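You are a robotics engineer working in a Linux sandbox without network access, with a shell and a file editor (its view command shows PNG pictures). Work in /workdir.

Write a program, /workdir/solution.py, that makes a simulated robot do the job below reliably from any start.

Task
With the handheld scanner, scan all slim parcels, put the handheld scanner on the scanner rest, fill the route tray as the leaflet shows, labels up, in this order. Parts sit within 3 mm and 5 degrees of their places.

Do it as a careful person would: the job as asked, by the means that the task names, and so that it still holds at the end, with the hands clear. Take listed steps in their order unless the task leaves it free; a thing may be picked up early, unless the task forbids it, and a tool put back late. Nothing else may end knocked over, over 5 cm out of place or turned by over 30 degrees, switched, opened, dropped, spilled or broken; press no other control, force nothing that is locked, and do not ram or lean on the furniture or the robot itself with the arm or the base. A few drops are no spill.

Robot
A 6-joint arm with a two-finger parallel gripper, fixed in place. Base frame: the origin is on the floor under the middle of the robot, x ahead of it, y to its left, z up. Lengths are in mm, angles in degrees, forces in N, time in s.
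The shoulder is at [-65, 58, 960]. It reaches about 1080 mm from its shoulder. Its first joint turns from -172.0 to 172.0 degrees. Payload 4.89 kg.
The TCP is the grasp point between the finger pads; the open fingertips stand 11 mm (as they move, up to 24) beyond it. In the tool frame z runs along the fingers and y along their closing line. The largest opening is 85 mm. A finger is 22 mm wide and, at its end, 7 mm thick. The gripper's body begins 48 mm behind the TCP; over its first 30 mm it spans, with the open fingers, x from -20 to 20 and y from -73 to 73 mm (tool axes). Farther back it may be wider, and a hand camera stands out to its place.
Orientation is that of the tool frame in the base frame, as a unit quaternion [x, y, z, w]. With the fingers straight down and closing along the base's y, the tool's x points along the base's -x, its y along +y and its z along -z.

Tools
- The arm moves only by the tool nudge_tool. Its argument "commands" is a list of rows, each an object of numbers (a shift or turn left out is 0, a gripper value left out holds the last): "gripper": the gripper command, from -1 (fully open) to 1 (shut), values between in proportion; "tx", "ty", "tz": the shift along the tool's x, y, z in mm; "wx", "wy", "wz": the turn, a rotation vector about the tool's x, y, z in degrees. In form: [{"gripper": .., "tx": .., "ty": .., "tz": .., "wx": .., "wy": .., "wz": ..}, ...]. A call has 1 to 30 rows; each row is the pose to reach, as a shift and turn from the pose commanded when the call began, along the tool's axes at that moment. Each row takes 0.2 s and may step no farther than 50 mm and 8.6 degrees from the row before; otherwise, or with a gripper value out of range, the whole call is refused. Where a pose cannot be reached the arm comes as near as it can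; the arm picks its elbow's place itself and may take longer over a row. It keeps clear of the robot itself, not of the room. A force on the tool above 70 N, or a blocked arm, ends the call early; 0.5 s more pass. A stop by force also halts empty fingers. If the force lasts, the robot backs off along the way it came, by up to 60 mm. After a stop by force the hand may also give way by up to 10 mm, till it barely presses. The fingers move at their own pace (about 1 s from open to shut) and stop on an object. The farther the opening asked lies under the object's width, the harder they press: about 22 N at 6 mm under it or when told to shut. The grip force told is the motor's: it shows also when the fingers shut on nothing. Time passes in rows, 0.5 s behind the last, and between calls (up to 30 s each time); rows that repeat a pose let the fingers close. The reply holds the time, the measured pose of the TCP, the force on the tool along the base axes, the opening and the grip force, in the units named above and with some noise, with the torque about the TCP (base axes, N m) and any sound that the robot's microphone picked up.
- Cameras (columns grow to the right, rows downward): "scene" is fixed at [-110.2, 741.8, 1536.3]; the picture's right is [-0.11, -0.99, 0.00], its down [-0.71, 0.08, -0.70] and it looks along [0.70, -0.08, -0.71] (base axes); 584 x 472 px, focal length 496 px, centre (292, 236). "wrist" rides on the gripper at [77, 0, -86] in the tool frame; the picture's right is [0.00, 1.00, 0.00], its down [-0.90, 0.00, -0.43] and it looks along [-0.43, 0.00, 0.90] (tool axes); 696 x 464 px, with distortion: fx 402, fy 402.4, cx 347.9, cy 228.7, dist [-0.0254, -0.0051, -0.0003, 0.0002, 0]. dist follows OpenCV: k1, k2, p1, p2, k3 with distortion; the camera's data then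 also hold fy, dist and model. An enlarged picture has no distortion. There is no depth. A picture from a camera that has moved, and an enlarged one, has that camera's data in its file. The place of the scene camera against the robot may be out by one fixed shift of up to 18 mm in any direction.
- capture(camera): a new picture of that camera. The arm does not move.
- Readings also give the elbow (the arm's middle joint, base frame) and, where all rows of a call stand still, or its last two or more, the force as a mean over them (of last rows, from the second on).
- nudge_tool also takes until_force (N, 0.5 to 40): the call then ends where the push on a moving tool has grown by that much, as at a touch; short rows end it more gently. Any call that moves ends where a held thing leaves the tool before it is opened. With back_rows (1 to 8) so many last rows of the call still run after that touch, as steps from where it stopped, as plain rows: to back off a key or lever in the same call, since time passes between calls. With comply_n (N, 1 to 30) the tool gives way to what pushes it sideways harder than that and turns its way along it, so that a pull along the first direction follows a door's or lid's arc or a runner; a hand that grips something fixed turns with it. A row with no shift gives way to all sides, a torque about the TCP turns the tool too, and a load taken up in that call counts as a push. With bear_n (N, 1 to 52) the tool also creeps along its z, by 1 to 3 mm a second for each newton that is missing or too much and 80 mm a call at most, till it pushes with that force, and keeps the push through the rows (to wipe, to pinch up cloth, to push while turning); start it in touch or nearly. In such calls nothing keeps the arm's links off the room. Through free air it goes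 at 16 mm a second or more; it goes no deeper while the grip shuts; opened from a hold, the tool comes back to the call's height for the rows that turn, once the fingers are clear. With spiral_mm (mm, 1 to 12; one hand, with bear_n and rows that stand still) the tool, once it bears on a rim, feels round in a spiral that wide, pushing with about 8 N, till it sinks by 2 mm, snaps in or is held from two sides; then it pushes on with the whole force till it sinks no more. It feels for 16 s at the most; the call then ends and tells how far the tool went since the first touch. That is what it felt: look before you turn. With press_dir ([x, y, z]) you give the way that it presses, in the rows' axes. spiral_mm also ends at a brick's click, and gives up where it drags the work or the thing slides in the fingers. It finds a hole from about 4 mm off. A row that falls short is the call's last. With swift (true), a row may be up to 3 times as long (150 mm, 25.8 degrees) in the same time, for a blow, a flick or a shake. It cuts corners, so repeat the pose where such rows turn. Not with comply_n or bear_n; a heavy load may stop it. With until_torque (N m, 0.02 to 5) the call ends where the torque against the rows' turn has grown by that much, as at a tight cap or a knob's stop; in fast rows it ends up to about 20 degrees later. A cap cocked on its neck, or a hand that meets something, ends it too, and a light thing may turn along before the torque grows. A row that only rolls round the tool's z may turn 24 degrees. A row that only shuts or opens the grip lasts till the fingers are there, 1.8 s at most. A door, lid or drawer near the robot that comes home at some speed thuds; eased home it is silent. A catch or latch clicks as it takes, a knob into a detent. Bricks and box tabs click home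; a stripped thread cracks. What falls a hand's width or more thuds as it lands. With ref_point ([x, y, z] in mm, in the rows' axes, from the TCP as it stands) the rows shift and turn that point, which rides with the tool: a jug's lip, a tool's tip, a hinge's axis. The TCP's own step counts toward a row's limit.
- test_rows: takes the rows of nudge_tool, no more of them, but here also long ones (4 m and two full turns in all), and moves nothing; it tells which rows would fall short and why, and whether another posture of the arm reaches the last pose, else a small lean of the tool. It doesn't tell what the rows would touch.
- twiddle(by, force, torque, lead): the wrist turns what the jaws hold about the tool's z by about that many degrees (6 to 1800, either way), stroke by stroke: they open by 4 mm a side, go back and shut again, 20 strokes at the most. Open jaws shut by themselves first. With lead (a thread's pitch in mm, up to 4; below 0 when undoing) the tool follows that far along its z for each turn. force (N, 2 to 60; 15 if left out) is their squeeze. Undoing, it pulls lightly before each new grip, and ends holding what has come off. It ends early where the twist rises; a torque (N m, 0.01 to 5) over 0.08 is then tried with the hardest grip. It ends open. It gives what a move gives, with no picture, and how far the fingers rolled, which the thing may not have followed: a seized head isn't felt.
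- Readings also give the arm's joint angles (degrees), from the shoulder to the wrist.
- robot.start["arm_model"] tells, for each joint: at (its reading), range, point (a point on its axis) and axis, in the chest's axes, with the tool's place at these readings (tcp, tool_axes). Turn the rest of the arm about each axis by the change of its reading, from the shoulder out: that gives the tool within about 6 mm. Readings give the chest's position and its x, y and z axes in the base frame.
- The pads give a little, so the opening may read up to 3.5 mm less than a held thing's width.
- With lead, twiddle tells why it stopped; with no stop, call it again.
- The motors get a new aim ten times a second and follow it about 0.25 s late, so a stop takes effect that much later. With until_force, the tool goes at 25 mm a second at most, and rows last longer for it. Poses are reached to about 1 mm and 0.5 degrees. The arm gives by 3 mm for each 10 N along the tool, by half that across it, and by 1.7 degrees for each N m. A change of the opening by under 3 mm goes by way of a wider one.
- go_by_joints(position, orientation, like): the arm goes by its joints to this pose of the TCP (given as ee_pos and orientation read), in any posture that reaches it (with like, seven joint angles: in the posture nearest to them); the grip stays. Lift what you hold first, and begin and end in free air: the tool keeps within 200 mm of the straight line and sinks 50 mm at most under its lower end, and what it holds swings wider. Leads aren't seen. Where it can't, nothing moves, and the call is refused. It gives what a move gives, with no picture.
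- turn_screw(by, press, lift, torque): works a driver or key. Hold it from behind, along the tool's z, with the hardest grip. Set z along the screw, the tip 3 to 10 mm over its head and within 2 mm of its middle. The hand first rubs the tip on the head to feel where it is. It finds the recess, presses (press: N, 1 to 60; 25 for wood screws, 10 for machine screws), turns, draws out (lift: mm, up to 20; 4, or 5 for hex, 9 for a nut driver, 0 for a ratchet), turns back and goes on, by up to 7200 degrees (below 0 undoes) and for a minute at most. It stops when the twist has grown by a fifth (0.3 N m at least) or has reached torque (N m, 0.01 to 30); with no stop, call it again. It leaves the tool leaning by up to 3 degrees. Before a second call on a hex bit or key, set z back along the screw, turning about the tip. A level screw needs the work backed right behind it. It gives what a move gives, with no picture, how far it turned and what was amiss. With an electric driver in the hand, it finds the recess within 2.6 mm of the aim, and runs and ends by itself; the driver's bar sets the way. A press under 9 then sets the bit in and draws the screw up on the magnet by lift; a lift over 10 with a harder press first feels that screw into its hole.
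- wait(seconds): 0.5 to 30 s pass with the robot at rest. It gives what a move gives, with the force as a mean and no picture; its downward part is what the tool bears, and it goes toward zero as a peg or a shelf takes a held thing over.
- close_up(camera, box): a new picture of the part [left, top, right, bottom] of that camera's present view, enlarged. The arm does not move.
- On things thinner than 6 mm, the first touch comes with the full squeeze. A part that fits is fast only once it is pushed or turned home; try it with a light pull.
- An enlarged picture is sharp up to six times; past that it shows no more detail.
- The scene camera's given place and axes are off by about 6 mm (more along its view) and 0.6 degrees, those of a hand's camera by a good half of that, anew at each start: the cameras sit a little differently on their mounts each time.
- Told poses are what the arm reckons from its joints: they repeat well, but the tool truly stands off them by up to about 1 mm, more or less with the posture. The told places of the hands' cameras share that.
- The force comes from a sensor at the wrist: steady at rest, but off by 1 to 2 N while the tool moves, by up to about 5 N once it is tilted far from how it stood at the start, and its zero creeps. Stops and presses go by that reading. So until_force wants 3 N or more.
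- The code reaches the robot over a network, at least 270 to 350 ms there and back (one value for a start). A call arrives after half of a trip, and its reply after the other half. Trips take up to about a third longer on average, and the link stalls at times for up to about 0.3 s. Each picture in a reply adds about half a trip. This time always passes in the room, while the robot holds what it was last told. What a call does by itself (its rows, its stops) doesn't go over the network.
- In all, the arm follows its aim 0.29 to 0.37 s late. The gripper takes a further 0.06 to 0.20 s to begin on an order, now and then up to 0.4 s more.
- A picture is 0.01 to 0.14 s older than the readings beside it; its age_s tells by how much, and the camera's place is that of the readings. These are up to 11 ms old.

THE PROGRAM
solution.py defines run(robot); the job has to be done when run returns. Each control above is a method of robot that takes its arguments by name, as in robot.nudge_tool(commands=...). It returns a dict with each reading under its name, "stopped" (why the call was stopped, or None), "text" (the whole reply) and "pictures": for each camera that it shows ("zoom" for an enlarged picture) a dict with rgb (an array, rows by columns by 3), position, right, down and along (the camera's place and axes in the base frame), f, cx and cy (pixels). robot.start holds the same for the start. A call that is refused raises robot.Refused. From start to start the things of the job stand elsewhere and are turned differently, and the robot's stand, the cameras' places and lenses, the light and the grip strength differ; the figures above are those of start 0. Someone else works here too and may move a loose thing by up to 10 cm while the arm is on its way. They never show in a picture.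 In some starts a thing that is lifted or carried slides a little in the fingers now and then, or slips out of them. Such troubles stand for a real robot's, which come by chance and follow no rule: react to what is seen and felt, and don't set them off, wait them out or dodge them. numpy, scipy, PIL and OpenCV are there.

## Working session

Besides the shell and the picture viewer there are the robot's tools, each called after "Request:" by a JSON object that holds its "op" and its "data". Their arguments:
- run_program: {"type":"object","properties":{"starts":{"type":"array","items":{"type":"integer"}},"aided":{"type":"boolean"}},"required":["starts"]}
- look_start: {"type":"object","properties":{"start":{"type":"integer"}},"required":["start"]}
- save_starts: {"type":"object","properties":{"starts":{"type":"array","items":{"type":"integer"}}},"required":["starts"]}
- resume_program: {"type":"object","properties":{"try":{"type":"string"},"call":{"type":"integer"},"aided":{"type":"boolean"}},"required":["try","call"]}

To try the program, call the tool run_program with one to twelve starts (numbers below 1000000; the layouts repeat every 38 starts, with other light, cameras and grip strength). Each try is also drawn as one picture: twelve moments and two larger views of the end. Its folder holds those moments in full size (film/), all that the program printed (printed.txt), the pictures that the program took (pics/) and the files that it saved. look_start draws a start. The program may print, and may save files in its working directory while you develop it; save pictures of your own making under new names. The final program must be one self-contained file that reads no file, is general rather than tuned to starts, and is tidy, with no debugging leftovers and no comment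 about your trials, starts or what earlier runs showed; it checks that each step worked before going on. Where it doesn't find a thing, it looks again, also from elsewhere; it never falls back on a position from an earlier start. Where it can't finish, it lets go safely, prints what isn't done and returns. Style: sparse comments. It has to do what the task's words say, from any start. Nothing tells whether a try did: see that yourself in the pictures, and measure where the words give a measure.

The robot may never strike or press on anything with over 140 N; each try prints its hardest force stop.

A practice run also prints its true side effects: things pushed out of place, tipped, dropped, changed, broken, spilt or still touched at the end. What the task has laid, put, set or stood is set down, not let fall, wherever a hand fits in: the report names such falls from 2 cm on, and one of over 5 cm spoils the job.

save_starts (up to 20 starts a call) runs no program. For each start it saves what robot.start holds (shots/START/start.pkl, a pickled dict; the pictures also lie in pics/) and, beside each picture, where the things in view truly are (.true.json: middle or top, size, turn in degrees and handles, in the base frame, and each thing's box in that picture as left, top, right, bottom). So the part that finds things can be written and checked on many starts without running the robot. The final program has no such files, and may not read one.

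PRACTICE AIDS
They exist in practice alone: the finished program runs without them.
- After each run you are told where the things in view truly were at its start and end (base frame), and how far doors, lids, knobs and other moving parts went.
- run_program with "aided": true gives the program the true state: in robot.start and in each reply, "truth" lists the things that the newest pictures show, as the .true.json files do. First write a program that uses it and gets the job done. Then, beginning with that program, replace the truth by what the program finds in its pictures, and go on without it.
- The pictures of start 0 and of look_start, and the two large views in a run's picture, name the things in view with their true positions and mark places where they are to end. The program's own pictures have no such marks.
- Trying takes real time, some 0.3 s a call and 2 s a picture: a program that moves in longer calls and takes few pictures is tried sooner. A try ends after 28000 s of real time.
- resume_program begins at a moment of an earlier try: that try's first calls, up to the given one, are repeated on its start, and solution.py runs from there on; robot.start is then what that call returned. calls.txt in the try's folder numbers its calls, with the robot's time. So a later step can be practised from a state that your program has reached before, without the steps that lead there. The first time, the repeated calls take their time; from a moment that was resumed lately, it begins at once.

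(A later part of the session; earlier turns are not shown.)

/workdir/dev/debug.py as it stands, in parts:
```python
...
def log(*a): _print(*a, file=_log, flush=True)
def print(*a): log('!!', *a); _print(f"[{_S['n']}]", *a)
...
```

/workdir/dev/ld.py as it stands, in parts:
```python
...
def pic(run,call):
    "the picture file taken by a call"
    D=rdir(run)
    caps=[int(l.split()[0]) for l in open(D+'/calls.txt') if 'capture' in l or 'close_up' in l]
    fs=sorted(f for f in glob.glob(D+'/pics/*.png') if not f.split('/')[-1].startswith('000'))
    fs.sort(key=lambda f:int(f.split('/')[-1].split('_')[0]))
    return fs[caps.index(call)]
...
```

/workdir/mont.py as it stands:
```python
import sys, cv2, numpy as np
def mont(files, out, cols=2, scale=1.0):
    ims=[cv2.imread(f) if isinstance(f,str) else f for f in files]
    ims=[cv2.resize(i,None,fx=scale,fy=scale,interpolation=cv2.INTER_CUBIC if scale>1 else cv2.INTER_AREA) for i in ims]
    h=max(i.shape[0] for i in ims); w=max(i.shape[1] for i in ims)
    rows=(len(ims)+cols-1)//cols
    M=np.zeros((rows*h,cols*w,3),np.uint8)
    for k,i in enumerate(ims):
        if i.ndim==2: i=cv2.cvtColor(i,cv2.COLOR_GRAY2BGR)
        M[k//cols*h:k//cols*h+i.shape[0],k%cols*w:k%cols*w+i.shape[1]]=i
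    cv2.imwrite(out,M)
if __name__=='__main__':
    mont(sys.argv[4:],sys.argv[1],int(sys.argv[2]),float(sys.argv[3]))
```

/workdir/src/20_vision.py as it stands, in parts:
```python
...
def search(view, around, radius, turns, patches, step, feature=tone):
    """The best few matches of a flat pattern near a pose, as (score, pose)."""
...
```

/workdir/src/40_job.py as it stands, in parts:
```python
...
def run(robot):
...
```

```bash
cd /workdir && cat dev/debug.py dev/resume.py dev/noscan.py dev/ld.py dev/check.py lg dev/sub.py; ls runs | tr '\n' ' '
```

```text
# ================= development only =================
import time as _time
np.set_printoptions(precision=2, suppress=True, linewidth=200)
_S = dict(clock=0, truth={}, n=-2, shots=0)
_print = print
_log = open('log.txt', 'w')
def log(*a): _print(*a, file=_log, flush=True)
def print(*a): log('!!', *a); _print(f"[{_S['n']}]", *a)
_View = View.__init__
def _vinit(self, picture, mount=np.eye(4)):
    _S['n'] += 1; _View(self, picture, mount)
View.__init__ = _vinit
_take = Arm.take
def take(self, reply):
    _S['clock'] = reply['clock']; _S['n'] += 1; _S['reply'] = reply
    if reply['stopped']: log(f"      [{_S['n']} t={reply['clock']:.0f}] STOP {reply['stopped'][:52]} F={np.array(reply['wrist_force'])} at {np.array(reply['ee_pos'])} w={reply['width']}")
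    for l in reply['text'].split('\n'):
        if 'heard' in l and 'click' not in l or 'short' in l: log(f"      [{_S['n']} t={reply['clock']:.0f}] {l}")
    return _take(self, reply)
Arm.take = take
def _xyz(T): return np.r_[T[:3, 3], yaw_of(T)]
_fit = fit
def fit(view, pose, model, free=FLAT, reaches=(6.0, 3.0, 1.5)):
    r = _fit(view, pose, model, free, reaches); _S.setdefault('fits', []).append((pose, r)); return r
_track = Thing.track
def track(self, view, starts=None, free=None, reaches=(6.0, 3.0, 1.5)):
    _S['fits'] = []
    ok = _track(self, view, starts, free, reaches)
    if not _S['fits']: return ok
    p0, r = min(_S['fits'], key=lambda f: np.linalg.norm(f[1].pose[:3, 3] - self.pose[:3, 3]) if ok else -f[1].count)
    if len(_S['fits']) > 1 and self.pose is not None and near(_S['fits'][0][0], r.pose, 25, 20): p0 = _S['fits'][0][0]
    log(f"    [{_S['n']}] track {self.name} {'ok' if ok else 'FAIL'} d={untwist(between(p0, r.pose))} share={r.share:.2f} n={r.count} at {_xyz(r.pose)}")
    return ok
Thing.track = track
_feel = Arm.feel
def feel(self, goal, step, force=4.0):
    d = _feel(self, goal, step, force)
    log(f"    [{_S['n']}] feel step {step} left {between(frame(*goal[:3,3]), self.pose)[:3,3]} F={np.array(_S['reply']['wrist_force'])} w={self.opening}")
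    return d
Arm.feel = feel
_grip = Arm.grip
def grip(self, opening):
    _grip(self, opening)
    if opening == 0: log(f"    [{_S['n']}] shut w={self.opening} f={_S['reply']['finger_force']}")
Arm.grip = grip
def _wrap(cls, name, show):
    f = getattr(cls, name)
    def g(self, *a, **k):
        r = f(self, *a, **k); log(f"  [{_S['n']} t={_S['clock']:.0f}] {name}: {show(self, a, r)}"); return r
    setattr(cls, name, g)
_wrap(Job, 'calibrate_camera', lambda s, a, r: f"{untwist(s.arm.mount)} tray {_xyz(s.tray.pose)}")
_wrap(Job, 'choose', lambda s, a, r: f"{a[0].name} grip {r[0][:3,3]} z {r[0][:3,2]} x {r[0][0,0]:.1f} place {untwist(r[1])}")
_wrap(Job, 'aim_at', lambda s, a, r: f"{a[0].code} -> {r}")
_sits = Thing.sits_at
def sits_at(self, place, leeway=1.0):
    r = _sits(self, place, leeway)
    if near(place, self.pose, 30, 999): log(f"  [{_S['n']} t={_S['clock']:.0f}] sits: {self.name} {r} {untwist(between(place, self.pose))}")
    return r
Thing.sits_at = sits_at
# lets the whole program start from a resumed moment
_run = run
def run(robot):
    st = dict(robot.start)
    if 'wrist' not in st.get('pictures', {}):
        st = robot.wait(seconds=0.5); st['pictures'] = robot.capture(camera='wrist')['pictures']
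    class R:
        start = st; Refused = robot.Refused
        def __getattr__(s, n): return getattr(robot, n)
    _run(R())
Job.scan_parcels = lambda self: None
Job.return_scanner = lambda self: None
ATTEMPTS = 3
import json, glob, pickle, sys, time
sys.path.insert(0,'/workdir')
from mont import mont
for _f in sorted(glob.glob('/workdir/src/*.py')): exec(open(_f).read())
np.set_printoptions(precision=2,suppress=True,linewidth=200)
def load(path):
    d=json.load(open(path[:-4]+'.json')); d={k:(np.array(v) if isinstance(v,list) else v) for k,v in d.items()}
    d['rgb']=cv2.imread(path)[:,:,::-1].copy(); return d
def xyz(T): return np.r_[T[:3,3],yaw_of(T)]
def tool_of(v):
    C=np.eye(4); C[:3,:3]=np.array([[0,1,0],[-.9024,0,-.4309],[-.4309,0,.9024]]).T; C[:3,3]=76.7,0,-86.4
    return v.told@np.linalg.inv(C)
def bgr(im,gain=1): return np.clip(im*gain,0,255).astype(np.uint8)[:,:,::-1].copy()
def overlay(v,items,s=1):
    im=bgr(v.rgb); im[v.clear==0]//=2
    im=cv2.resize(im,None,fx=s,fy=s,interpolation=cv2.INTER_CUBIC)
    for T,model in items:
        for u in (v.project(apply(T,model(between(T,v.pose)[:3,3]).points))+.5)*s-.5:
            cv2.circle(im,(int(round(u[0])),int(round(u[1]))),1 if s>1 else 0,(0,0,255),-1)
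    return im
def truths(s): return json.load(open(f'/workdir/shots/{s}/pics/000_scene.true.json'))['things']
def pic(run,call):
    "the picture file taken by a call"
    D=rdir(run)
    caps=[int(l.split()[0]) for l in open(D+'/calls.txt') if 'capture' in l or 'close_up' in l]
    fs=sorted(f for f in glob.glob(D+'/pics/*.png') if not f.split('/')[-1].startswith('000'))
    fs.sort(key=lambda f:int(f.split('/')[-1].split('_')[0]))
    return fs[caps.index(call)]
def mount_of(run):
    import re
    l=[l for l in open(rdir(run)+'/log.txt') if 'calibrate_camera' in l][0]
    return twist([float(x) for x in re.findall(r': \[(.*?)\]',l)[0].split()])
def view_of(run,call,w=None):
    v=View(load(pic(run,call)),mount_of(run))
    if w is not None: v.hide_hand(tool_of(v),w)
    return v
def marks(v,pose,model,reach=1.5,s=1,gain=1):
    e=model(between(pose,v.pose)[:3,3]); seen,found,px,ac=find_edges(v,pose,e,reach)
    u=v.project(apply(pose,e.points)); r=np.abs(((u-px)*ac).sum(1))
    im=bgr(v.rgb,gain); im[v.clear==0]=im[v.clear==0]*0.6; im=cv2.resize(im,None,fx=s,fy=s,interpolation=cv2.INTER_CUBIC)
    for a,se,fo,rr in zip(u,seen,found,r):
        if se: cv2.circle(im,tuple(np.round((a+.5)*s-.5).astype(int)),1,(0,255,0) if fo and rr<.8 else (0,255,255) if fo else (0,0,255),-1)
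    return im
def rdir(run): return f'/workdir/runs/{run}' if isinstance(run,str) else glob.glob(f'/workdir/runs/{run:03d}_*')[0]
# summary of a batch from logs: hitches and seat errors
import glob,re,sys,numpy as np
for D in sorted(glob.glob('/workdir/runs/'+sys.argv[1])):
    L=open(D+'/log.txt').read().split('\n'); last={}; low=[]
    for l in L:
        m=re.search(r'sits: (.*?) (True|False) \[(.*?)\]',l)
        if m: last[m[1]]=(m[2],np.array(m[3].split(),float))
        m=re.search(r'\[(\d+)\] track (.*?) (ok|FAIL) d=.* share=(\S+) n=(\d+)',l)
        if m and (m[3]=='FAIL' or float(m[4])<.6): low.append(f'{m[1]}:{m[2].replace("parcel ","")}{"!" if m[3]=="FAIL" else ""}={m[4]}')
    reads=[l.split('aim_at: ')[1] for l in L if 'aim_at' in l]
    print(D.split('/')[-1],'parts',len(last),'bad',[k for k,v in last.items() if v[0]!='True'],'reads',sum(r.split(' -> ')[0]==r.split(' -> ')[1] for r in reads),'/',len(reads),'max xy %.1f'%max([np.hypot(*v[1][:2]) for k,v in last.items() if 'parcel' in k] or [0]))
    print('    ',' '.join(low[:14]))
#!/bin/sh
# lg run from to
grep -v "FAIL.*share=0.0" runs/$1/log.txt | awk -v a=$2 -v b=$3 '{ if (match($0,/\[[0-9]+/)) { s=substr($0,RSTART+1,RLENGTH-1)+0; if ($0 !~ /^!!/) n=s } if (n>=a && n<=b) print }' | sed 's/  */ /g; s/stopped in //; s/the force on the tool changed by.*F=/touch F=/' | cut -c1-190
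def sub(p,pairs):
    s=open(p).read()
    for a,b in pairs:
        assert a in s,a
        s=s.replace(a,b)
    open(p,'w').write(s)
002_start0 003_start0 004_start0 005_start0 006_start0 007_start0 008_start5 009_start5 010_start5 011_start5 012_start5 013_start5 014_start5 015_start2 016_start2 017_start2 018_start2 018_start5 019_start0 019_start2 020_start0 020_start2 021_start2 022_start2 023_start0 023_start2 024_start1 024_start3 024_start4 024_start5 025_start6 025_start7 026_start0 026_start1 026_start10 026_start12 026_start15 026_start2 027_start0 027_start11 027_start12 027_start13 027_start8 027_start9 028_start11 029_start1 029_start13 029_start2 029_start3 029_start4 029_start5 029_start6 029_start7 030_start6 031_start6 032_start10 032_start14 032_start15 032_start16 032_start17 032_start18 032_start2 032_start7 
```

```bash
cd /workdir && cat runs/032_start15/printed.txt; ./lg 032_start15 270 400 | tail -60
```

```text
[274] divider 4: no grip is within reach
[279] divider 4: no grip is within reach
[283] divider 4: no grip is within reach
[287] divider 4: no grip is within reach
[291] divider 4: no grip is within reach
[295] divider 4: no grip is within reach
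[299] divider 4: no grip is within reach
[303] divider 4: no grip is within reach
[303] Stopped: the divider 4 could not be put in its place. Not done: insert the dividers; insert the route card; put the parcels in the tray; check that the scanner is still on its rest.
 [270] feel step 1.0 left [-0.05 -0.17 0.09] F=[ 0.4 0.4 -0.4] w=4.0
 [271 t=538] STOP row 15: touch F=[0.4 0.7 0.1] at [778.2 473.4 788.3] w=4.0
 [271] feel step 2.0 left [ 0.15 0.03 29.39] F=[0.4 0.7 0.1] w=4.0
 [274] track route tray ok d=[-0.01 0.22 0. 0. -0. -0.02] share=0.93 n=271 at [696.06 508.45 756. -48.7 ]
 [274] track divider 3 ok d=[ 0.33 0.06 -0.29 0. -0. -0.05] share=1.00 n=50 at [772.39 479.23 785.71 -48.75]
 [274 t=542] sits: divider 3 True [ 0.33 0.06 -0.29 0. -0. -0.05]
!! divider 4: no grip is within reach
 [277] track stand ok d=[ 0.26 -0.21 0. 0. -0. -0.11] share=0.99 n=339 at [881.51 203.88 758. -53.81]
 [279] track divider 4 ok d=[ 0.71 -1.62 4.7 0. -0. -0.39] share=1.00 n=50 at [878.69 275.28 788.7 -53.72]
!! divider 4: no grip is within reach
 [281] track stand ok d=[ 0.14 0.27 0. 0. -0. -0.09] share=1.00 n=342 at [881.81 203.93 758. -53.79]
 [283] track divider 4 ok d=[ 0.03 -1.61 4.7 0. -0. -0.24] share=1.00 n=50 at [878.89 275.24 788.7 -53.73]
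!! divider 4: no grip is within reach
 [285] track stand ok d=[-0.17 -0.15 0. 0. -0. -0.13] share=1.00 n=340 at [881.59 203.98 758. -53.83]
 [287] track divider 4 ok d=[-0.54 -1.4 4.7 0. -0. -0.21] share=1.00 n=50 at [878.47 275.79 788.7 -53.71]
!! divider 4: no grip is within reach
 [289] track stand ok d=[-0.02 0.01 0. 0. -0. -0.12] share=0.99 n=340 at [881.58 204. 758. -53.82]
 [291] track divider 4 ok d=[ 0.25 -1.37 4.7 0. -0. -0.15] share=1.00 n=50 at [878.71 275.68 788.7 -53.72]
!! divider 4: no grip is within reach
 [293] track stand ok d=[ 0.33 0.03 0. 0. -0. 0.02] share=1.00 n=341 at [881.8 203.76 758. -53.8 ]
 [295] track divider 4 ok d=[-0.46 -1.63 4.7 0. -0. -0.11] share=1.00 n=50 at [878.52 275.73 788.7 -53.68]
!! divider 4: no grip is within reach
 [297] track stand ok d=[-0.23 0.06 0. 0. -0. -0.12] share=1.00 n=340 at [881.71 203.98 758. -53.82]
 [299] track divider 4 ok d=[ 0.14 -1.45 4.7 0. -0. -0.33] share=1.00 n=50 at [878.58 275.87 788.7 -53.71]
!! divider 4: no grip is within reach
 [301] track stand ok d=[ 0.11 -0.17 0. 0. -0. -0.11] share=1.00 n=342 at [881.64 203.79 758. -53.81]
 [303] track divider 4 ok d=[ 0.14 -1.4 4.7 0. -0. -0.12] share=1.00 n=50 at [878.66 275.62 788.7 -53.74]
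!! divider 4: no grip is within reach
!! Stopped: the divider 4 could not be put in its place. Not done: insert the dividers; insert the route card; put the parcels in the tray; check that the scanner is still on its rest.
```

```bash
cd /workdir && cat runs/032_start14/printed.txt | head -70; ./lg 032_start14 172 250
```

```text
[180] scanner: the arm stopped short (stopped in row 20: the held thing left the tool; the commanded pose is now the measured one)
[194] scanner: the fingers did not get round it
[207] scanner: the fingers did not get round it
[218] scanner: the fingers did not get round it
[229] scanner: the fingers did not get round it
[242] scanner: the fingers did not get round it
[254] scanner: the fingers did not get round it
[267] scanner: the fingers did not get round it
[280] scanner: the fingers did not get round it
[280] scanner: the scanner could not be put in its place
[293] scanner: the fingers did not get round it
[304] scanner: the fingers did not get round it
[315] scanner: the fingers did not get round it
[328] scanner: the fingers did not get round it
[341] scanner: the fingers did not get round it
[353] scanner: the fingers did not get round it
[366] scanner: the fingers did not get round it
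[377] scanner: the fingers did not get round it
[377] scanner: the scanner could not be put in its place
[390] scanner: the fingers did not get round it
[403] scanner: the fingers did not get round it
[414] scanner: the fingers did not get round it
[427] scanner: the fingers did not get round it
[440] scanner: the fingers did not get round it
[453] scanner: the fingers did not get round it
[464] scanner: the fingers did not get round it
[477] scanner: the fingers did not get round it
[477] scanner: the scanner could not be put in its place
[490] scanner: the fingers did not get round it
[501] scanner: the fingers did not get round it
[585] divider 2: the arm stopped short (stopped in row 15: the held thing left the tool; the commanded pose is now the measured one)
[612] divider 2: it is not where it was seen
[640] divider 2: it is not where it was seen
[667] divider 2: it is not where it was seen
[695] divider 2: it is not where it was seen
[723] divider 2: it is not where it was seen
[750] divider 2: it is not where it was seen
[778] divider 2: it is not where it was seen
[778] Stopped: the divider 2 could not be put in its place. Not done: insert the dividers; insert the route card; put the parcels in the tray; check that the scanner is still on its rest.
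 [172] track scanner ok d=[-0.15 -0.07 0. 0. 0. 0.02] share=1.00 n=66 at [742.21 383.42 775.77 48.18]
 [173] shut w=75.3 f=39.3
 [175] track scanner ok d=[ 0.11 -0.27 -0.56 0. 0.02 0.24] share=1.00 n=66 at [742.87 383.81 824.39 48.2 ]
 [179] track scanner ok d=[ 0.13 0. -0.15 -0. 0.01 -0.02] share=1.00 n=66 at [432.4 591.03 974.94 131.24]
 [179 t=358] aim_at: M-05 -> M-05
 [180 t=364] STOP row 20: the held thing left the tool; the F=[-1.3 -0.3 0.7] at [748.8 390.4 863.5] w=0.0
!! scanner: the arm stopped short (row 20: the held thing left the tool; the commanded pose is now the measured one)
 [181] shut w=0.0 f=32.9
 [185] track scanner ok d=[-0.56 0.27 3.83 0. 0. -3.36] share=1.00 n=118 at [722.48 381.07 777.33 39.85]
 [185 t=376] choose: scanner grip [-14. 0. 2.41] z [ 0. 0. -1.] x -1.0 place [72. 0. 19.5 0. 0. 97. ]
 [188] feel step 5.0 left [-0.23 0.1 0.16] F=[-0.2 0.2 0.3] w=85.2
 [189] track route tray FAIL d=[-0.81 0.09 0. 0. -0. 0.13] share=0.35 n=164 at [694.86 438.85 756. -48.66]
 [189] track scanner ok d=[ 1.68 1. -1.61 0. 0. 0.06] share=1.00 n=118 at [723.12 382.92 775.72 39.91]
 [189 t=385] sits: scanner False [-13.9 13.9 0.22 0. 0. -8.3 ]
 [193 t=393] STOP row 10: touch F=[0.6 0. 0.4] at [712.7 373. 789.9] w=85.2
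 [193] feel step 5.0 left [ 0.31 -0.94 11.77] F=[0.6 0. 0.4] w=85.2
!! scanner: the fingers did not get round it
 [196] track route tray ok d=[ 0.99 -1. 0. 0. -0. 0.11] share=0.88 n=507 at [695.22 436.78 756. -48.68]
 [198] track scanner ok d=[-0.54 0.48 3.74 0. 0. -3.31] share=1.00 n=118 at [722.4 381.55 777.24 40.01]
 [198 t=402] choose: scanner grip [-10.27 0. 4.77] z [-0.26 0. -0.97] x -1.0 place [72. 0. 19.5 0. 0. 97. ]
 [201] feel step 5.0 left [-0.03 0.76 0.4 ] F=[ 0.3 -0.2 -0.4] w=85.2
 [202] track route tray ok d=[-0.37 0.99 0. 0. -0. 0.11] share=0.80 n=241 at [695.71 437.72 756. -48.57]
 [202] track scanner ok d=[ 0.02 -0.1 -1.79 0. 0. -0.18] share=1.00 n=118 at [723.08 382.47 775.44 39.94]
 [202 t=411] sits: scanner False [-14.4 14.33 -0.06 0. 0. -8.49]
 [206 t=419] STOP row 12: touch F=[ 0.7 -0.3 0.7] at [714.9 376. 788.1] w=85.2
 [206] feel step 5.0 left [-0.31 0.13 7.89] F=[ 0.7 -0.3 0.7] w=85.2
!! scanner: the fingers did not get round it
 [209] track route tray ok d=[ 0.46 -0.87 0. 0. -0. -0.06] share=0.87 n=506 at [695.36 436.79 756. -48.63]
 [211] track scanner ok d=[-0.26 -0.04 3.1 0. 0. -3.51] share=1.00 n=118 at [722.51 381.3 776.6 39.85]
 [211 t=428] choose: scanner grip [-14. 0. -2.59] z [ 0. 0. -1.] x -1.0 place [72. 0. 19.5 0. 0. 97. ]
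 [214] feel step 5.0 left [-0.06 0.17 -0.01] F=[-0.2 -0.1 0.5] w=85.2
 [215] track route tray ok d=[-0.6 1.14 0. 0. -0. -0. ] share=0.90 n=234 at [695.82 437.99 756. -48.64]
 [215] track scanner ok d=[ 0.47 0.02 -0.91 0. 0. 0.05] share=1.00 n=118 at [723.31 382.82 775.68 39.9 ]
 [215 t=437] sits: scanner False [-14.2 14.26 0.18 0. 0. -8.46]
 [217 t=442] STOP row 9: touch F=[-0.1 -0.6 1.5] at [713.1 373.7 790. ] w=85.2
 [217] feel step 5.0 left [ 0.53 -0.14 16.91] F=[-0.1 -0.6 1.5] w=85.2
!! scanner: the fingers did not get round it
 [220] track route tray ok d=[ 0.68 -0.88 0. 0. -0. -0.01] share=0.88 n=507 at [695.6 436.9 756. -48.65]
 [222] track scanner ok d=[-0.92 0.18 3.88 0. 0. -3.51] share=1.00 n=118 at [722.28 381.22 777.38 39.84]
 [222 t=451] choose: scanner grip [-10.27 0. 4.77] z [-0.26 0. -0.97] x -1.0 place [72. 0. 19.5 0. 0. 97. ]
 [225] feel step 5.0 left [-0.2 -0.04 -0.25] F=[ 0.6 -0.1 -0.2] w=85.2
 [226] track route tray ok d=[-0.53 0.91 0. 0. -0. 0.09] share=0.72 n=217 at [695.94 437.9 756. -48.56]
 [226] track scanner ok d=[ 0.63 0.07 -1.8 0. 0. 0.01] share=1.00 n=118 at [723.14 382.71 775.58 39.94]
 [226 t=459] sits: scanner False [-14.47 14.5 0.08 0. 0. -8.5 ]
 [228 t=464] STOP row 12: touch F=[ 0.6 -0.2 0.5] at [715.5 376.4 788. ] w=85.2
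 [228] feel step 5.0 left [0.23 0.28 7.65] F=[ 0.6 -0.2 0.5] w=85.2
!! scanner: the fingers did not get round it
 [231] track route tray ok d=[ 0.36 -0.98 0. 0. -0. -0.05] share=0.87 n=508 at [695.44 436.98 756. -48.61]
 [233] track scanner ok d=[-0.25 -0.14 3.39 0. 0. -3.41] share=1.00 n=118 at [722.52 381.5 776.89 39.98]
 [233 t=474] choose: scanner grip [-10.27 0. 4.77] z [-0.26 0. -0.97] x -1.0 place [72. 0. 19.5 0. 0. 97. ]
 [236] feel step 5.0 left [-0.35 -0.2 -0.35] F=[ 0.4 -0.2 0.3] w=85.2
 [237] track route tray ok d=[-0.5 0.58 0. 0. -0. 0.06] share=0.78 n=226 at [695.54 437.74 756. -48.54]
 [237] track scanner ok d=[ 0.16 0.02 -1.59 0. 0. -0.15] share=1.00 n=118 at [722.79 382.41 775.3 39.9 ]
 [237 t=482] sits: scanner False [-14.57 14.38 -0.2 0. 0. -8.56]
 [241 t=490] STOP row 11: touch F=[ 1.2 -0.3 0.6] at [714.6 375.8 788. ] w=85.2
 [241] feel step 5.0 left [-0.31 -0.02 7.94] F=[ 1.2 -0.3 0.6] w=85.2
!! scanner: the fingers did not get round it
 [244] track route tray ok d=[ 0.6 -0.51 0. 0. -0. -0.09] share=0.88 n=508 at [695.56 436.96 756. -48.63]
 [246] track scanner ok d=[-0.23 0.18 3.43 0. 0. -3.53] share=1.00 n=118 at [722.43 381.56 776.93 39.84]
 [246 t=499] choose: scanner grip [-10.27 0. 4.77] z [-0.26 0. -0.97] x -1.0 place [72. 0. 19.5 0. 0. 97. ]
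 [249] feel step 5.0 left [0.55 0.22 0.11] F=[ 0.5 -0.5 0. ] w=85.2
 [250] track route tray ok d=[-0.62 0.51 0. 0. -0. 0.13] share=0.81 n=235 at [695.53 437.76 756. -48.51]
 [250] track scanner ok d=[ 0.25 -0.14 -1.45 0. 0. -0.05] share=1.00 n=118 at [722.81 382.47 775.47 39.92]
 [250 t=508] sits: scanner False [-14.55 14.4 -0.03 0. 0. -8.58]
```

```bash
cd /workdir && cat > tmp/a.py <<'E'
exec(open('/workdir/dev/ld.py').read())
fs=[pic('032_start14',c) for c in (185,189,202)]
print(fs)
import subprocess
subprocess.run(['python3','mont.py','tmp/m.png','2','1.2']+fs)
E
python3 tmp/a.py
```

```text
['/workdir/runs/032_start14/pics/219_wrist.png', '/workdir/runs/032_start14/pics/224_wrist.png', '/workdir/runs/032_start14/pics/238_wrist.png']
```

View /workdir/tmp/m.png

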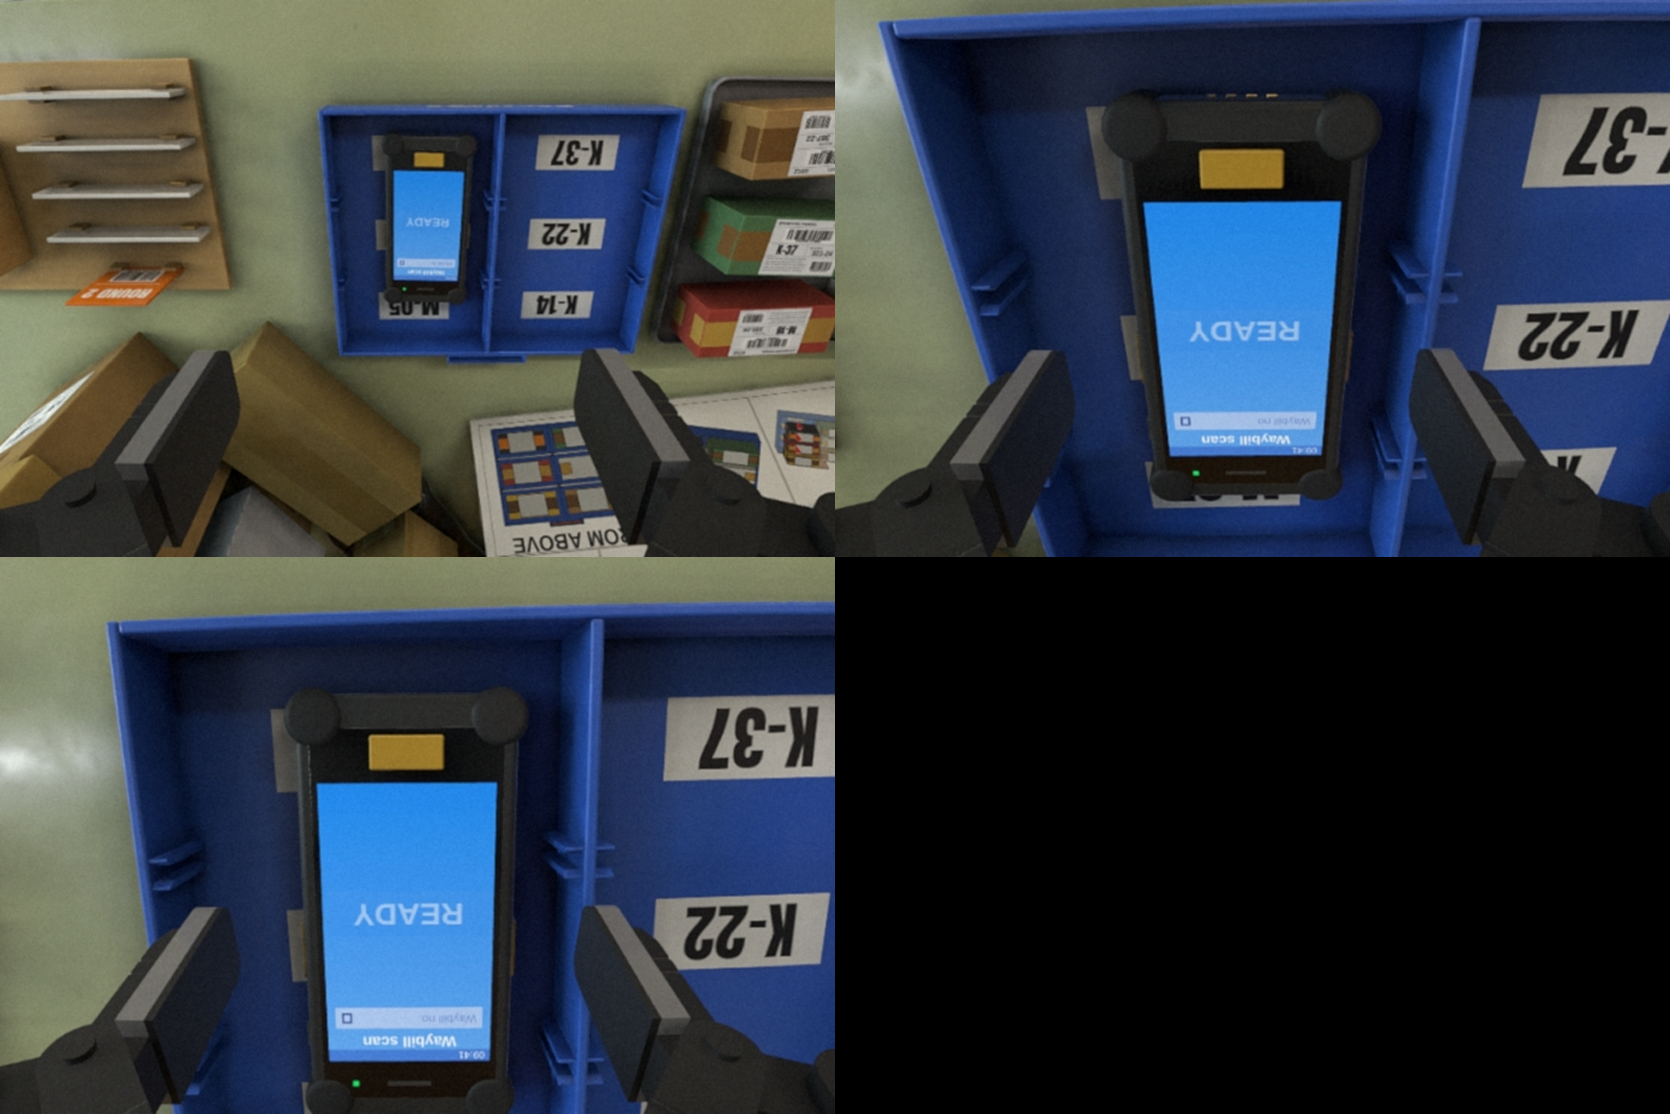

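```bash
cd /workdir && cat dev/fake.py dev/j0.py | head -80; grep -n "choose: divider" runs/0{23,24,26,27,29,32}_*/log.txt | grep "divider 4" | sed 's/  */ /g' | cut -c1-170
```

```text
# emulates troubles: things set down mid-way, and beliefs shifted as if someone had moved the thing
Job.scan_parcels = lambda self: None
Job.return_scanner = lambda self: None
_rng = np.random.default_rng(int(time_seed := __import__('time').time()))
def _shove(thing):
    a = _rng.uniform(0, 6.28); d = _rng.uniform(50, 100)
    if np.sin(a) > 0.3: a = -a
    P = _J.tray.pose
    thing.shift_to(frame(*(P[:3, :3] @ (d * np.cos(a), d * np.sin(a), 0))) @ thing.pose @ frame(yaw=_rng.uniform(-15, 15)))
    log('  FAKE shove', thing.name, d)
_done = set()
_carry = Job.carry_over
def carry_over(self, place):
    global _J; _J = self; th = self.load
    spots = {'divider 1': (175, -150, -6, 15), 'divider 3': (70, -70, 0, 0), 'route card': (72, 0, 0, 5), 'parcel K-37': (0, -175, -6, 20), 'parcel K-22': (70, 30, 30, 60)}
    if th.name in spots and th.name not in _done:
        _done.add(th.name); x, y, z, a = spots[th.name]
        T = self.tray.pose @ frame(x, y, z + th.size[2], a + yaw_of(self.way)); self.travel(raised(self.tool_for(T), th.lift + 30)); self.set_down(T)
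        self.load = th; self.arm.grip(0); self.travel(frame(-40, 50, 60) @ self.arm.pose)
        raise Trouble('FAKE drop')
    if th.name in ('divider 2', 'parcel K-14', 'parcel M-18') and th.name not in _done:
        _done.add(th.name); _shove(self.tray)
    return _carry(self, place)
Job.carry_over = carry_over
_appr = Job.approach
def approach(self, thing, grips, place):
    global _J; _J = self
    if ('a', thing.name) not in _done:
        _done.add(('a', thing.name))
        if thing.name == 'divider 4': _shove(self.stand)
        if thing.name == 'parcel M-41': _shove(thing)
    return _appr(self, thing, grips, place)
Job.approach = approach
exec(open('/workdir/dev/ld.py').read())
def job0(stand,tray):
    j=Job.__new__(Job)
    j.tray, j.stand = Tray("route tray", TRAY), Stand("stand", BOARD)
    j.scanner = Scanner("scanner", SCANNER)
    j.dividers = [Divider(f"divider {n + 1}", DIVIDER) for n in range(len(SLOTS))]
    j.card = Card("route card", CARD); j.parcels=[]
    j.stand.parts = {divider: frame(*spot, DIVIDER[2] + 0.7) for divider, spot in zip(j.dividers, DIVIDER_RACK)}
    j.stand.parts[j.card] = frame(*CARD_RACK, CARD[2] + 0.7); j.stand.parts[j.scanner]=frame(*REST)
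    j.stand.shift_to(stand); j.tray.pose=tray
    return j
runs/023_start0/log.txt:64: [84 t=169] choose: divider 4 grip [-44.02 0. 11.33] z [ 0.57 -0. -0.82] x 0.8 place [ 72. -38. 30. 0. 0. 0.]
runs/023_start2/log.txt:59: [82 t=170] choose: divider 4 grip [-44.02 0. 11.33] z [ 0.57 -0. -0.82] x 0.8 place [ 72. -38. 30. 0. 0. 0.]
runs/024_start1/log.txt:191: [275 t=550] choose: divider 4 grip [-44.02 0. 11.33] z [ 0.57 -0. -0.82] x 0.8 place [ 72. -38. 30. 0. 0. 0.]
runs/024_start3/log.txt:185: [271 t=518] choose: divider 4 grip [-44.02 0. 11.33] z [ 0.57 -0. -0.82] x 0.8 place [ 72. -38. 30. 0. 0. 0.]
runs/024_start4/log.txt:184: [266 t=510] choose: divider 4 grip [-44.02 0. 11.33] z [ 0.57 -0. -0.82] x 0.8 place [ 72. -38. 30. 0. 0. 0.]
runs/024_start5/log.txt:184: [269 t=537] choose: divider 4 grip [-44.02 0. 11.33] z [ 0.57 -0. -0.82] x 0.8 place [ 72. -38. 30. 0. 0. 0.]
runs/026_start0/log.txt:229: [293 t=560] choose: divider 4 grip [-44.02 0. 11.33] z [ 0.57 -0. -0.82] x 0.8 place [ 72. -38. 30. 0. 0. 0.]
runs/026_start0/log.txt:252: [324 t=625] choose: divider 4 grip [-44.02 0. 11.33] z [ 0.57 -0. -0.82] x 0.8 place [ 72. -38. 30. 0. 0. 0.]
runs/026_start0/log.txt:274: [359 t=692] choose: divider 4 grip [-44.02 0. 11.33] z [ 0.57 -0. -0.82] x 0.8 place [ 72. -38. 30. 0. 0. 0.]
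runs/026_start0/log.txt:299: [394 t=760] choose: divider 4 grip [-44.02 0. 11.33] z [ 0.57 -0. -0.82] x 0.8 place [ 72. -38. 30. 0. 0. 0.]
runs/026_start0/log.txt:325: [426 t=823] choose: divider 4 grip [-44.02 0. 11.33] z [ 0.57 -0. -0.82] x 0.8 place [ 72. -38. 30. 0. 0. 0.]
runs/026_start0/log.txt:350: [461 t=890] choose: divider 4 grip [-44.02 0. 11.33] z [ 0.57 -0. -0.82] x 0.8 place [ 72. -38. 30. 0. 0. 0.]
runs/026_start1/log.txt:227: [314 t=646] choose: divider 4 grip [-44.02 0. 11.33] z [ 0.57 -0. -0.82] x 0.8 place [ 72. -38. 30. 0. 0. 0.]
runs/026_start10/log.txt:215: [285 t=574] choose: divider 4 grip [-44.02 0. 11.33] z [ 0.57 -0. -0.82] x 0.8 place [ 72. -38. 30. 0. 0. 0.]
runs/026_start12/log.txt:221: [289 t=597] choose: divider 4 grip [-44.02 0. 11.33] z [ 0.57 -0. -0.82] x 0.8 place [ 72. -38. 30. 0. 0. 0.]
runs/026_start12/log.txt:232: [304 t=630] choose: divider 4 grip [-44.02 0. 11.33] z [ 0.57 -0. -0.82] x 0.8 place [ 72. -38. 30. 0. 0. 0.]
runs/026_start12/log.txt:241: [312 t=650] choose: divider 4 grip [-44.02 0. 11.33] z [ 0.57 -0. -0.82] x 0.8 place [ 72. -38. 30. 0. 0. 0.]
runs/026_start15/log.txt:216: [282 t=550] choose: divider 4 grip [-44.02 0. 11.33] z [ 0.57 -0. -0.82] x 0.8 place [ 72. -38. 30. 0. 0. 0.]
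runs/026_start2/log.txt:235: [326 t=645] choose: divider 4 grip [-44.02 0. 11.33] z [ 0.57 -0. -0.82] x 0.8 place [ 72. -38. 30. 0. 0. 0.]
runs/027_start0/log.txt:200: [271 t=519] choose: divider 4 grip [45.36 0. 11.73] z [-0.34 0. -0.94] x -0.9 place [ 72. -38. 30. 0. 0. 0.]
runs/027_start11/log.txt:203: [282 t=544] choose: divider 4 grip [45.36 0. 11.73] z [-0.34 0. -0.94] x -0.9 place [ 72. -38. 30. 0. 0. 0.]
runs/027_start11/log.txt:214: [297 t=571] choose: divider 4 grip [45.36 0. 17.73] z [-0.34 0. -0.94] x -0.9 place [ 72. -38. 30. 0. 0. 0.]
runs/027_start12/log.txt:200: [274 t=569] choose: divider 4 grip [45.36 0. 11.73] z [-0.34 0. -0.94] x -0.9 place [ 72. -38. 30. 0. 0. 0.]
runs/027_start13/log.txt:201: [283 t=550] choose: divider 4 grip [45.36 0. 11.73] z [-0.34 0. -0.94] x -0.9 place [ 72. -38. 30. 0. 0. 0.]
runs/027_start8/log.txt:200: [277 t=559] choose: divider 4 grip [45.36 0. 11.73] z [-0.34 0. -0.94] x -0.9 place [ 72. -38. 30. 0. 0. 0.]
runs/027_start9/log.txt:200: [275 t=553] choose: divider 4 grip [45.36 0. 11.73] z [-0.34 0. -0.94] x -0.9 place [ 72. -38. 30. 0. 0. 0.]
runs/029_start1/log.txt:211: [282 t=602] choose: divider 4 grip [45.36 0. 11.73] z [-0.34 0. -0.94] x -0.9 place [ 72. -38. 30. 0. 0. 0.]
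runs/029_start13/log.txt:201: [279 t=544] choose: divider 4 grip [45.36 0. 11.73] z [-0.34 0. -0.94] x -0.9 place [ 72. -38. 30. 0. 0. 0.]
runs/029_start2/log.txt:201: [279 t=555] choose: divider 4 grip [45.36 0. 11.73] z [-0.34 0. -0.94] x -0.9 place [ 72. -38. 30. 0. 0. 0.]
runs/029_start3/log.txt:200: [278 t=555] choose: divider 4 grip [45.36 0. 11.73] z [-0.34 0. -0.94] x -0.9 place [ 72. -38. 30. 0. 0. 0.]
runs/029_start4/log.txt:200: [283 t=559] choose: divider 4 grip [45.36 0. 11.73] z [-0.34 0. -0.94] x -0.9 place [ 72. -38. 30. 0. 0. 0.]
runs/029_start5/log.txt:231: [319 t=660] choose: divider 4 grip [45.36 0. 11.73] z [-0.34 0. -0.94] x -0.9 place [ 72. -38. 30. 0. 0. 0.]
runs/029_start7/log.txt:216: [297 t=625] choose: divider 4 grip [45.36 0. 11.73] z [-0.34 0. -0.94] x -0.9 place [ 72. -38. 30. 0. 0. 0.]
runs/032_start10/log.txt:200: [275 t=559] choose: divider 4 grip [45.36 0. 9.73] z [-0.34 0. -0.94] x -0.9 place [ 72. -38. 30. 0. 0. 0.]
runs/032_start16/log.txt:210: [291 t=574] choose: divider 4 grip [45.36 0. 9.73] z [-0.34 0. -0.94] x -0.9 place [ 72. -38. 30. 0. 0. 0.]
runs/032_start17/log.txt:201: [283 t=557] choose: divider 4 grip [45.36 0. 9.73] z [-0.34 0. -0.94] x -0.9 place [ 72. -38. 30. 0. 0. 0.]
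runs/032_start17/log.txt:221: [308 t=601] choose: divider 4 grip [8.36 0. 9.73] z [-0.34 0. -0.94] x -0.9 place [ 72. -38. 30. 0. 0. 0.]
runs/032_start17/log.txt:232: [324 t=632] choose: divider 4 grip [8.36 0. 2.73] z [-0.34 0. -0.94] x -0.9 place [ 72. -38. 30. 0. 0. 0.]
runs/032_start17/log.txt:238: [332 t=652] choose: divider 4 grip [8.36 0. 2.73] z [-0.34 0. -0.94] x -0.9 place [ 72. -38. 30. 0. 0. 0.]
runs/032_start17/log.txt:244: [340 t=672] choose: divider 4 grip [8.36 0. 2.73] z [-0.34 0. -0.94] x -0.9 place [ 72. -38. 30. 0. 0. 0.]
runs/032_start17/log.txt:253: [352 t=701] choose: divider 4 grip [8.36 0. 2.73] z [-0.34 0. -0.94] x -0.9 place [ 72. -38. 30. 0. 0. 0.]
runs/032_start17/log.txt:259: [360 t=722] choose: divider 4 grip [8.36 0. 2.73] z [-0.34 0. -0.94] x -0.9 place [ 72. -38. 30. 0. 0. 0.]
runs/032_start17/log.txt:265: [368 t=742] choose: divider 4 grip [8.36 0. 2.73] z [-0.34 0. -0.94] x -0.9 place [ 72. -38. 30. 0. 0. 0.]
runs/032_start17/log.txt:274: [380 t=771] choose: divider 4 grip [8.36 0. 2.73] z [-0.34 0. -0.94] x -0.9 place [ 72. -38. 30. 0. 0. 0.]
runs/032_start17/log.txt:280: [388 t=791] choose: divider 4 grip [8.36 0. 2.73] z [-0.34 0. -0.94] x -0.9 place [ 72. -38. 30. 0. 0. 0.]
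runs/032_start17/log.txt:286: [396 t=811] choose: divider 4 grip [8.36 0. 2.73] z [-0.34 0. -0.94] x -0.9 place [ 72. -38. 30. 0. 0. 0.]
runs/032_start17/log.txt:295: [408 t=840] choose: divider 4 grip [8.36 0. 2.73] z [-0.34 0. -0.94] x -0.9 place [ 72. -38. 30. 0. 0. 0.]
runs/032_start17/log.txt:301: [416 t=860] choose: divider 4 grip [8.36 0. 2.73] z [-0.34 0. -0.94] x -0.9 place [ 72. -38. 30. 0. 0. 0.]
runs/032_start17/log.txt:307: [424 t=880] choose: divider 4 grip [8.36 0. 2.73] z [-0.34 0. -0.94] x -0.9 place [ 72. -38. 30. 0. 0. 0.]
runs/032_start17/log.txt:316: [436 t=909] choose: divider 4 grip [8.36 0. 2.73] z [-0.34 0. -0.94] x -0.9 place [ 72. -38. 30. 0. 0. 0.]
runs/032_start17/log.txt:322: [444 t=929] choose: divider 4 grip [8.36 0. 2.73] z [-0.34 0. -0.94] x -0.9 place [ 72. -38. 30. 0. 0. 0.]
runs/032_start17/log.txt:328: [452 t=949] choose: divider 4 grip [8.36 0. 2.73] z [-0.34 0. -0.94] x -0.9 place [ 72. -38. 30. 0. 0. 0.]
runs/032_start17/log.txt:337: [464 t=979] choose: divider 4 grip [8.36 0. 2.73] z [-0.34 0. -0.94] x -0.9 place [ 72. -38. 30. 0. 0. 0.]
runs/032_start17/log.txt:343: [472 t=999] choose: divider 4 grip [8.36 0. 2.73] z [-0.34 0. -0.94] x -0.9 place [ 72. -38. 30. 0. 0. 0.]
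runs/032_start17/log.txt:349: [480 t=1019] choose: divider 4 grip [8.36 0. 2.73] z [-0.34 0. -0.94] x -0.9 place [ 72. -38. 30. 0. 0. 0.]
runs/032_start18/log.txt:217: [303 t=593] choose: divider 4 grip [45.36 0. 9.73] z [-0.34 0. -0.94] x -0.9 place [ 72. -38. 30. 0. 0. 0.]
runs/032_start18/log.txt:246: [330 t=643] choose: divider 4 grip [8.36 0. 2.73] z [-0.34 0. -0.94] x -0.9 place [ 72. -38. 30. 0. 0. 0.]
runs/032_start18/log.txt:250: [334 t=651] choose: divider 4 grip [8.36 0. 2.73] z [-0.34 0. -0.94] x -0.9 place [ 72. -38. 30. 0. 0. 0.]
runs/032_start2/log.txt:201: [277 t=554] choose: divider 4 grip [45.36 0. 9.73] z [-0.34 0. -0.94] x -0.9 place [ 72. -38. 30. 0. 0. 0.]
runs/032_start2/log.txt:245: [316 t=627] choose: divider 4 grip [8.36 0. 2.73] z [-0.34 0. -0.94] x -0.9 place [ 72. -38. 30. 0. 0. 0.]
runs/032_start2/log.txt:249: [320 t=636] choose: divider 4 grip [8.36 0. 2.73] z [-0.34 0. -0.94] x -0.9 place [ 72. -38. 30. 0. 0. 0.]
runs/032_start7/log.txt:233: [312 t=656] choose: divider 4 grip [45.36 0. 9.73] z [-0.34 0. -0.94] x -0.9 place [ 72. -38. 30. 0. 0. 0.]
runs/032_start7/log.txt:256: [347 t=746] choose: divider 4 grip [8.36 0. 9.73] z [-0.34 0. -0.94] x -0.9 place [ 72. -38. 30. 0. 0. 0.]
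runs/032_start7/log.txt:259: [352 t=761] choose: divider 4 grip [8.36 0. 9.73] z [-0.34 0. -0.94] x -0.9 place [ 72. -38. 30. 0. 0. 0.]
```

```bash
cd /workdir && cat runs/032_start7/printed.txt | head -30; ./lg 032_start7 310 380
```

```text
[142] scanner: the arm stopped short (stopped in row 8: the held thing left the tool; the commanded pose is now the measured one)
[325] divider 4: the arm stopped short (stopped in row 11: the held thing left the tool; the commanded pose is now the measured one)
[343] divider 4: no grip is within reach
[345] divider 4: no grip is within reach
[357] divider 4: no grip is within reach
[359] divider 4: no grip is within reach
[361] divider 4: no grip is within reach
[363] divider 4: no grip is within reach
[365] divider 4: no grip is within reach
[365] Stopped: the divider 4 could not be put in its place. Not done: insert the dividers; insert the route card; put the parcels in the tray; check that the scanner is still on its rest.
 [312] track route tray ok d=[ 0.15 0.1 0. 0. -0. -0.01] share=0.80 n=277 at [660.23 474.54 756. -48.59]
 [312] track divider 3 ok d=[-0.46 -0.04 -0.98 0. -0. 0.21] share=1.00 n=50 at [736.02 445.99 785.02 -48.38]
 [312 t=656] sits: divider 3 True [-0.46 -0.04 -0.98 0. -0. 0.21]
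 [312 t=656] choose: divider 4 grip [45.36 0. 9.73] z [-0.34 0. -0.94] x -0.9 place [ 72. -38. 30. 0. 0. 0.]
 [315] feel step 5.0 left [-0.26 -0.72 -0.73] F=[-0.2 0.5 1.4] w=14.8
 [316] track stand ok d=[ 0.41 0.36 0. 0. -0. 0.07] share=1.00 n=225 at [851.03 182.45 758. -58.58]
 [316] track divider 4 ok d=[ 0.12 -0.04 -0.52 0. -0. -0.02] share=1.00 n=50 at [853.93 254.38 788.18 -58.61]
 [320] feel step 5.0 left [-0.25 0.14 -0.51] F=[-0.2 0.5 1.5] w=14.8
 [321] track divider 4 ok d=[-0.43 -0.18 0. 0. -0. -0.2 ] share=1.00 n=42 at [853.55 254.65 788.18 -58.81]
 [322] shut w=12.8 f=20.7
 [324] track divider 4 ok d=[-0. 0.62 0. 0. -0. 0. ] share=1.00 n=24 at [854.71 254.39 848.48 -58.9 ]
 [325 t=681] STOP row 11: the held thing left the tool; the F=[-1.5 1.3 1.7] at [743.1 332. 881.1] w=0.0
!! divider 4: the arm stopped short (row 11: the held thing left the tool; the commanded pose is now the measured one)
 [326] shut w=0.0 f=17.0
 [331] track divider 4 FAIL d=[-2.5 1.45 0. 0. -0. 2.27] share=0.33 n=31 at [570.78 319.88 840. -48.62]
 [333] track divider 4 FAIL d=[-2.34 3.23 0. 0. 0. 1.83] share=0.39 n=20 at [717.99 368.81 872.13 -48.91]
 [339] track divider 4 FAIL d=[-0.75 -0.85 0. 0. -0. -0.09] share=0.33 n=46 at [657.11 163.43 816. -48.88]
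 [341] track divider 4 FAIL d=[-7.94 3.23 0. 0. -0. 2.06] share=0.33 n=24 at [714.44 373.14 872.1 -48.68]
 [343] track divider 4 ok d=[ 3.01 -0.69 0. 0. -0. 1.2 ] share=0.91 n=43 at [443.15 632.43 784. -44.98]
!! divider 4: no grip is within reach
 [345] track divider 4 ok d=[-5.04 -1.04 0. 0. -0. 0.83] share=0.93 n=47 at [497.45 680.54 816. -50.43]
!! divider 4: no grip is within reach
 [347] track divider 4 ok d=[ 0.89 -0.64 0. 0. -0. 0.85] share=0.80 n=40 at [486.5 676.38 840. -50.4 ]
 [347 t=746] choose: divider 4 grip [8.36 0. 9.73] z [-0.34 0. -0.94] x -0.9 place [ 72. -38. 30. 0. 0. 0.]
 [350] track divider 4 FAIL d=[-1.01 -1.96 -1.28 0. -0. -0.07] share=0.43 n=25 at [484.35 675.91 838.72 -50.47]
 [352] track divider 4 ok d=[-0.7 -0.62 0. 0. -0. 0.7 ] share=0.83 n=46 at [485.58 676.54 840. -50.53]
 [352 t=761] choose: divider 4 grip [8.36 0. 9.73] z [-0.34 0. -0.94] x -0.9 place [ 72. -38. 30. 0. 0. 0.]
 [355] track divider 4 FAIL d=[-0.22 -1. -1.3 0. -0. -0.17] share=0.43 n=25 at [484.67 676.07 838.7 -50.7 ]
 [357] track divider 4 ok d=[-0.1 -0.93 0. 0. -0. 0.85] share=0.50 n=46 at [513.6 685.65 784. -50.46]
!! divider 4: no grip is within reach
 [359] track divider 4 ok d=[ 0.58 -1.01 0. 0. -0. 0.63] share=0.50 n=46 at [511.06 684.81 784. -50.83]
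!! divider 4: no grip is within reach
 [361] track divider 4 ok d=[ 0.26 -0.96 0. 0. -0. 0.33] share=0.50 n=46 at [511.64 684.95 784. -50.78]
!! divider 4: no grip is within reach
 [363] track divider 4 ok d=[ 0.11 -0.24 0. 0. -0. 0.02] share=0.67 n=47 at [511.52 684.71 784. -50.73]
!! divider 4: no grip is within reach
 [365] track divider 4 ok d=[-0.12 0.02 0. 0. -0. -0. ] share=0.50 n=46 at [511.46 684.82 784. -50.79]
!! divider 4: no grip is within reach
!! Stopped: the divider 4 could not be put in its place. Not done: insert the dividers; insert the route card; put the parcels in the tray; check that the scanner is still on its rest.
```

```bash
cd /workdir && grep -n "track stand" runs/032_start10/log.txt | sed 's/  */ /g' | cut -c1-150; cat > tmp/a.py <<'E'
exec(open('/workdir/dev/ld.py').read())
import re,subprocess
cs=[int(re.search(r'\[(\d+)\]',l)[1]) for l in open('runs/032_start10/log.txt') if 'track stand ok' in l]
print(cs)
fs=[pic('032_start10',c) for c in cs[-5:-1]]
subprocess.run(['python3','mont.py','tmp/m.png','2','1.3']+fs)
E
python3 tmp/a.py
```

```text
9: [19] track stand ok d=[-1.83 -0.83 0. 0. -0. 0.85] share=0.77 n=416 at [846.13 262.99 758. -47.89]
12: [22] track stand ok d=[ 0.47 0.59 0. 0. -0. 0.04] share=0.92 n=298 at [846.88 263.04 758. -47.85]
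139: [200] track stand ok d=[-0.42 -0.19 0. 0. -0. -0.02] share=1.00 n=169 at [846.46 263.22 758. -47.86]
143: [208] track stand ok d=[-0.23 0.29 0. 0. -0. 0. ] share=0.99 n=310 at [846.53 263.59 758. -47.86]
148: [212] track stand ok d=[ 0.06 -0.32 0. 0. -0. -0.06] share=0.96 n=260 at [846.33 263.33 758. -47.92]
166: [236] track stand ok d=[-0.08 -0.11 0. 0. -0. 0.03] share=0.97 n=236 at [846.19 263.32 758. -47.89]
184: [257] track stand ok d=[ 0.11 0.14 0. 0. -0. 0.02] share=1.00 n=221 at [846.36 263.33 758. -47.87]
202: [279] track stand ok d=[-0.16 -0.21 0. 0. -0. 0.02] share=0.91 n=212 at [846.1 263.3 758. -47.85]
228: [303] track stand ok d=[ 0.55 0.05 0. 0. -0. 0.02] share=0.93 n=158 at [846.51 262.92 758. -47.84]
349: [459] track stand ok d=[-0.62 -0.48 0. 0. -0. 1.03] share=0.99 n=335 at [845.74 263.08 758. -47.76]
[19, 22, 200, 208, 212, 236, 257, 279, 303, 459]
```

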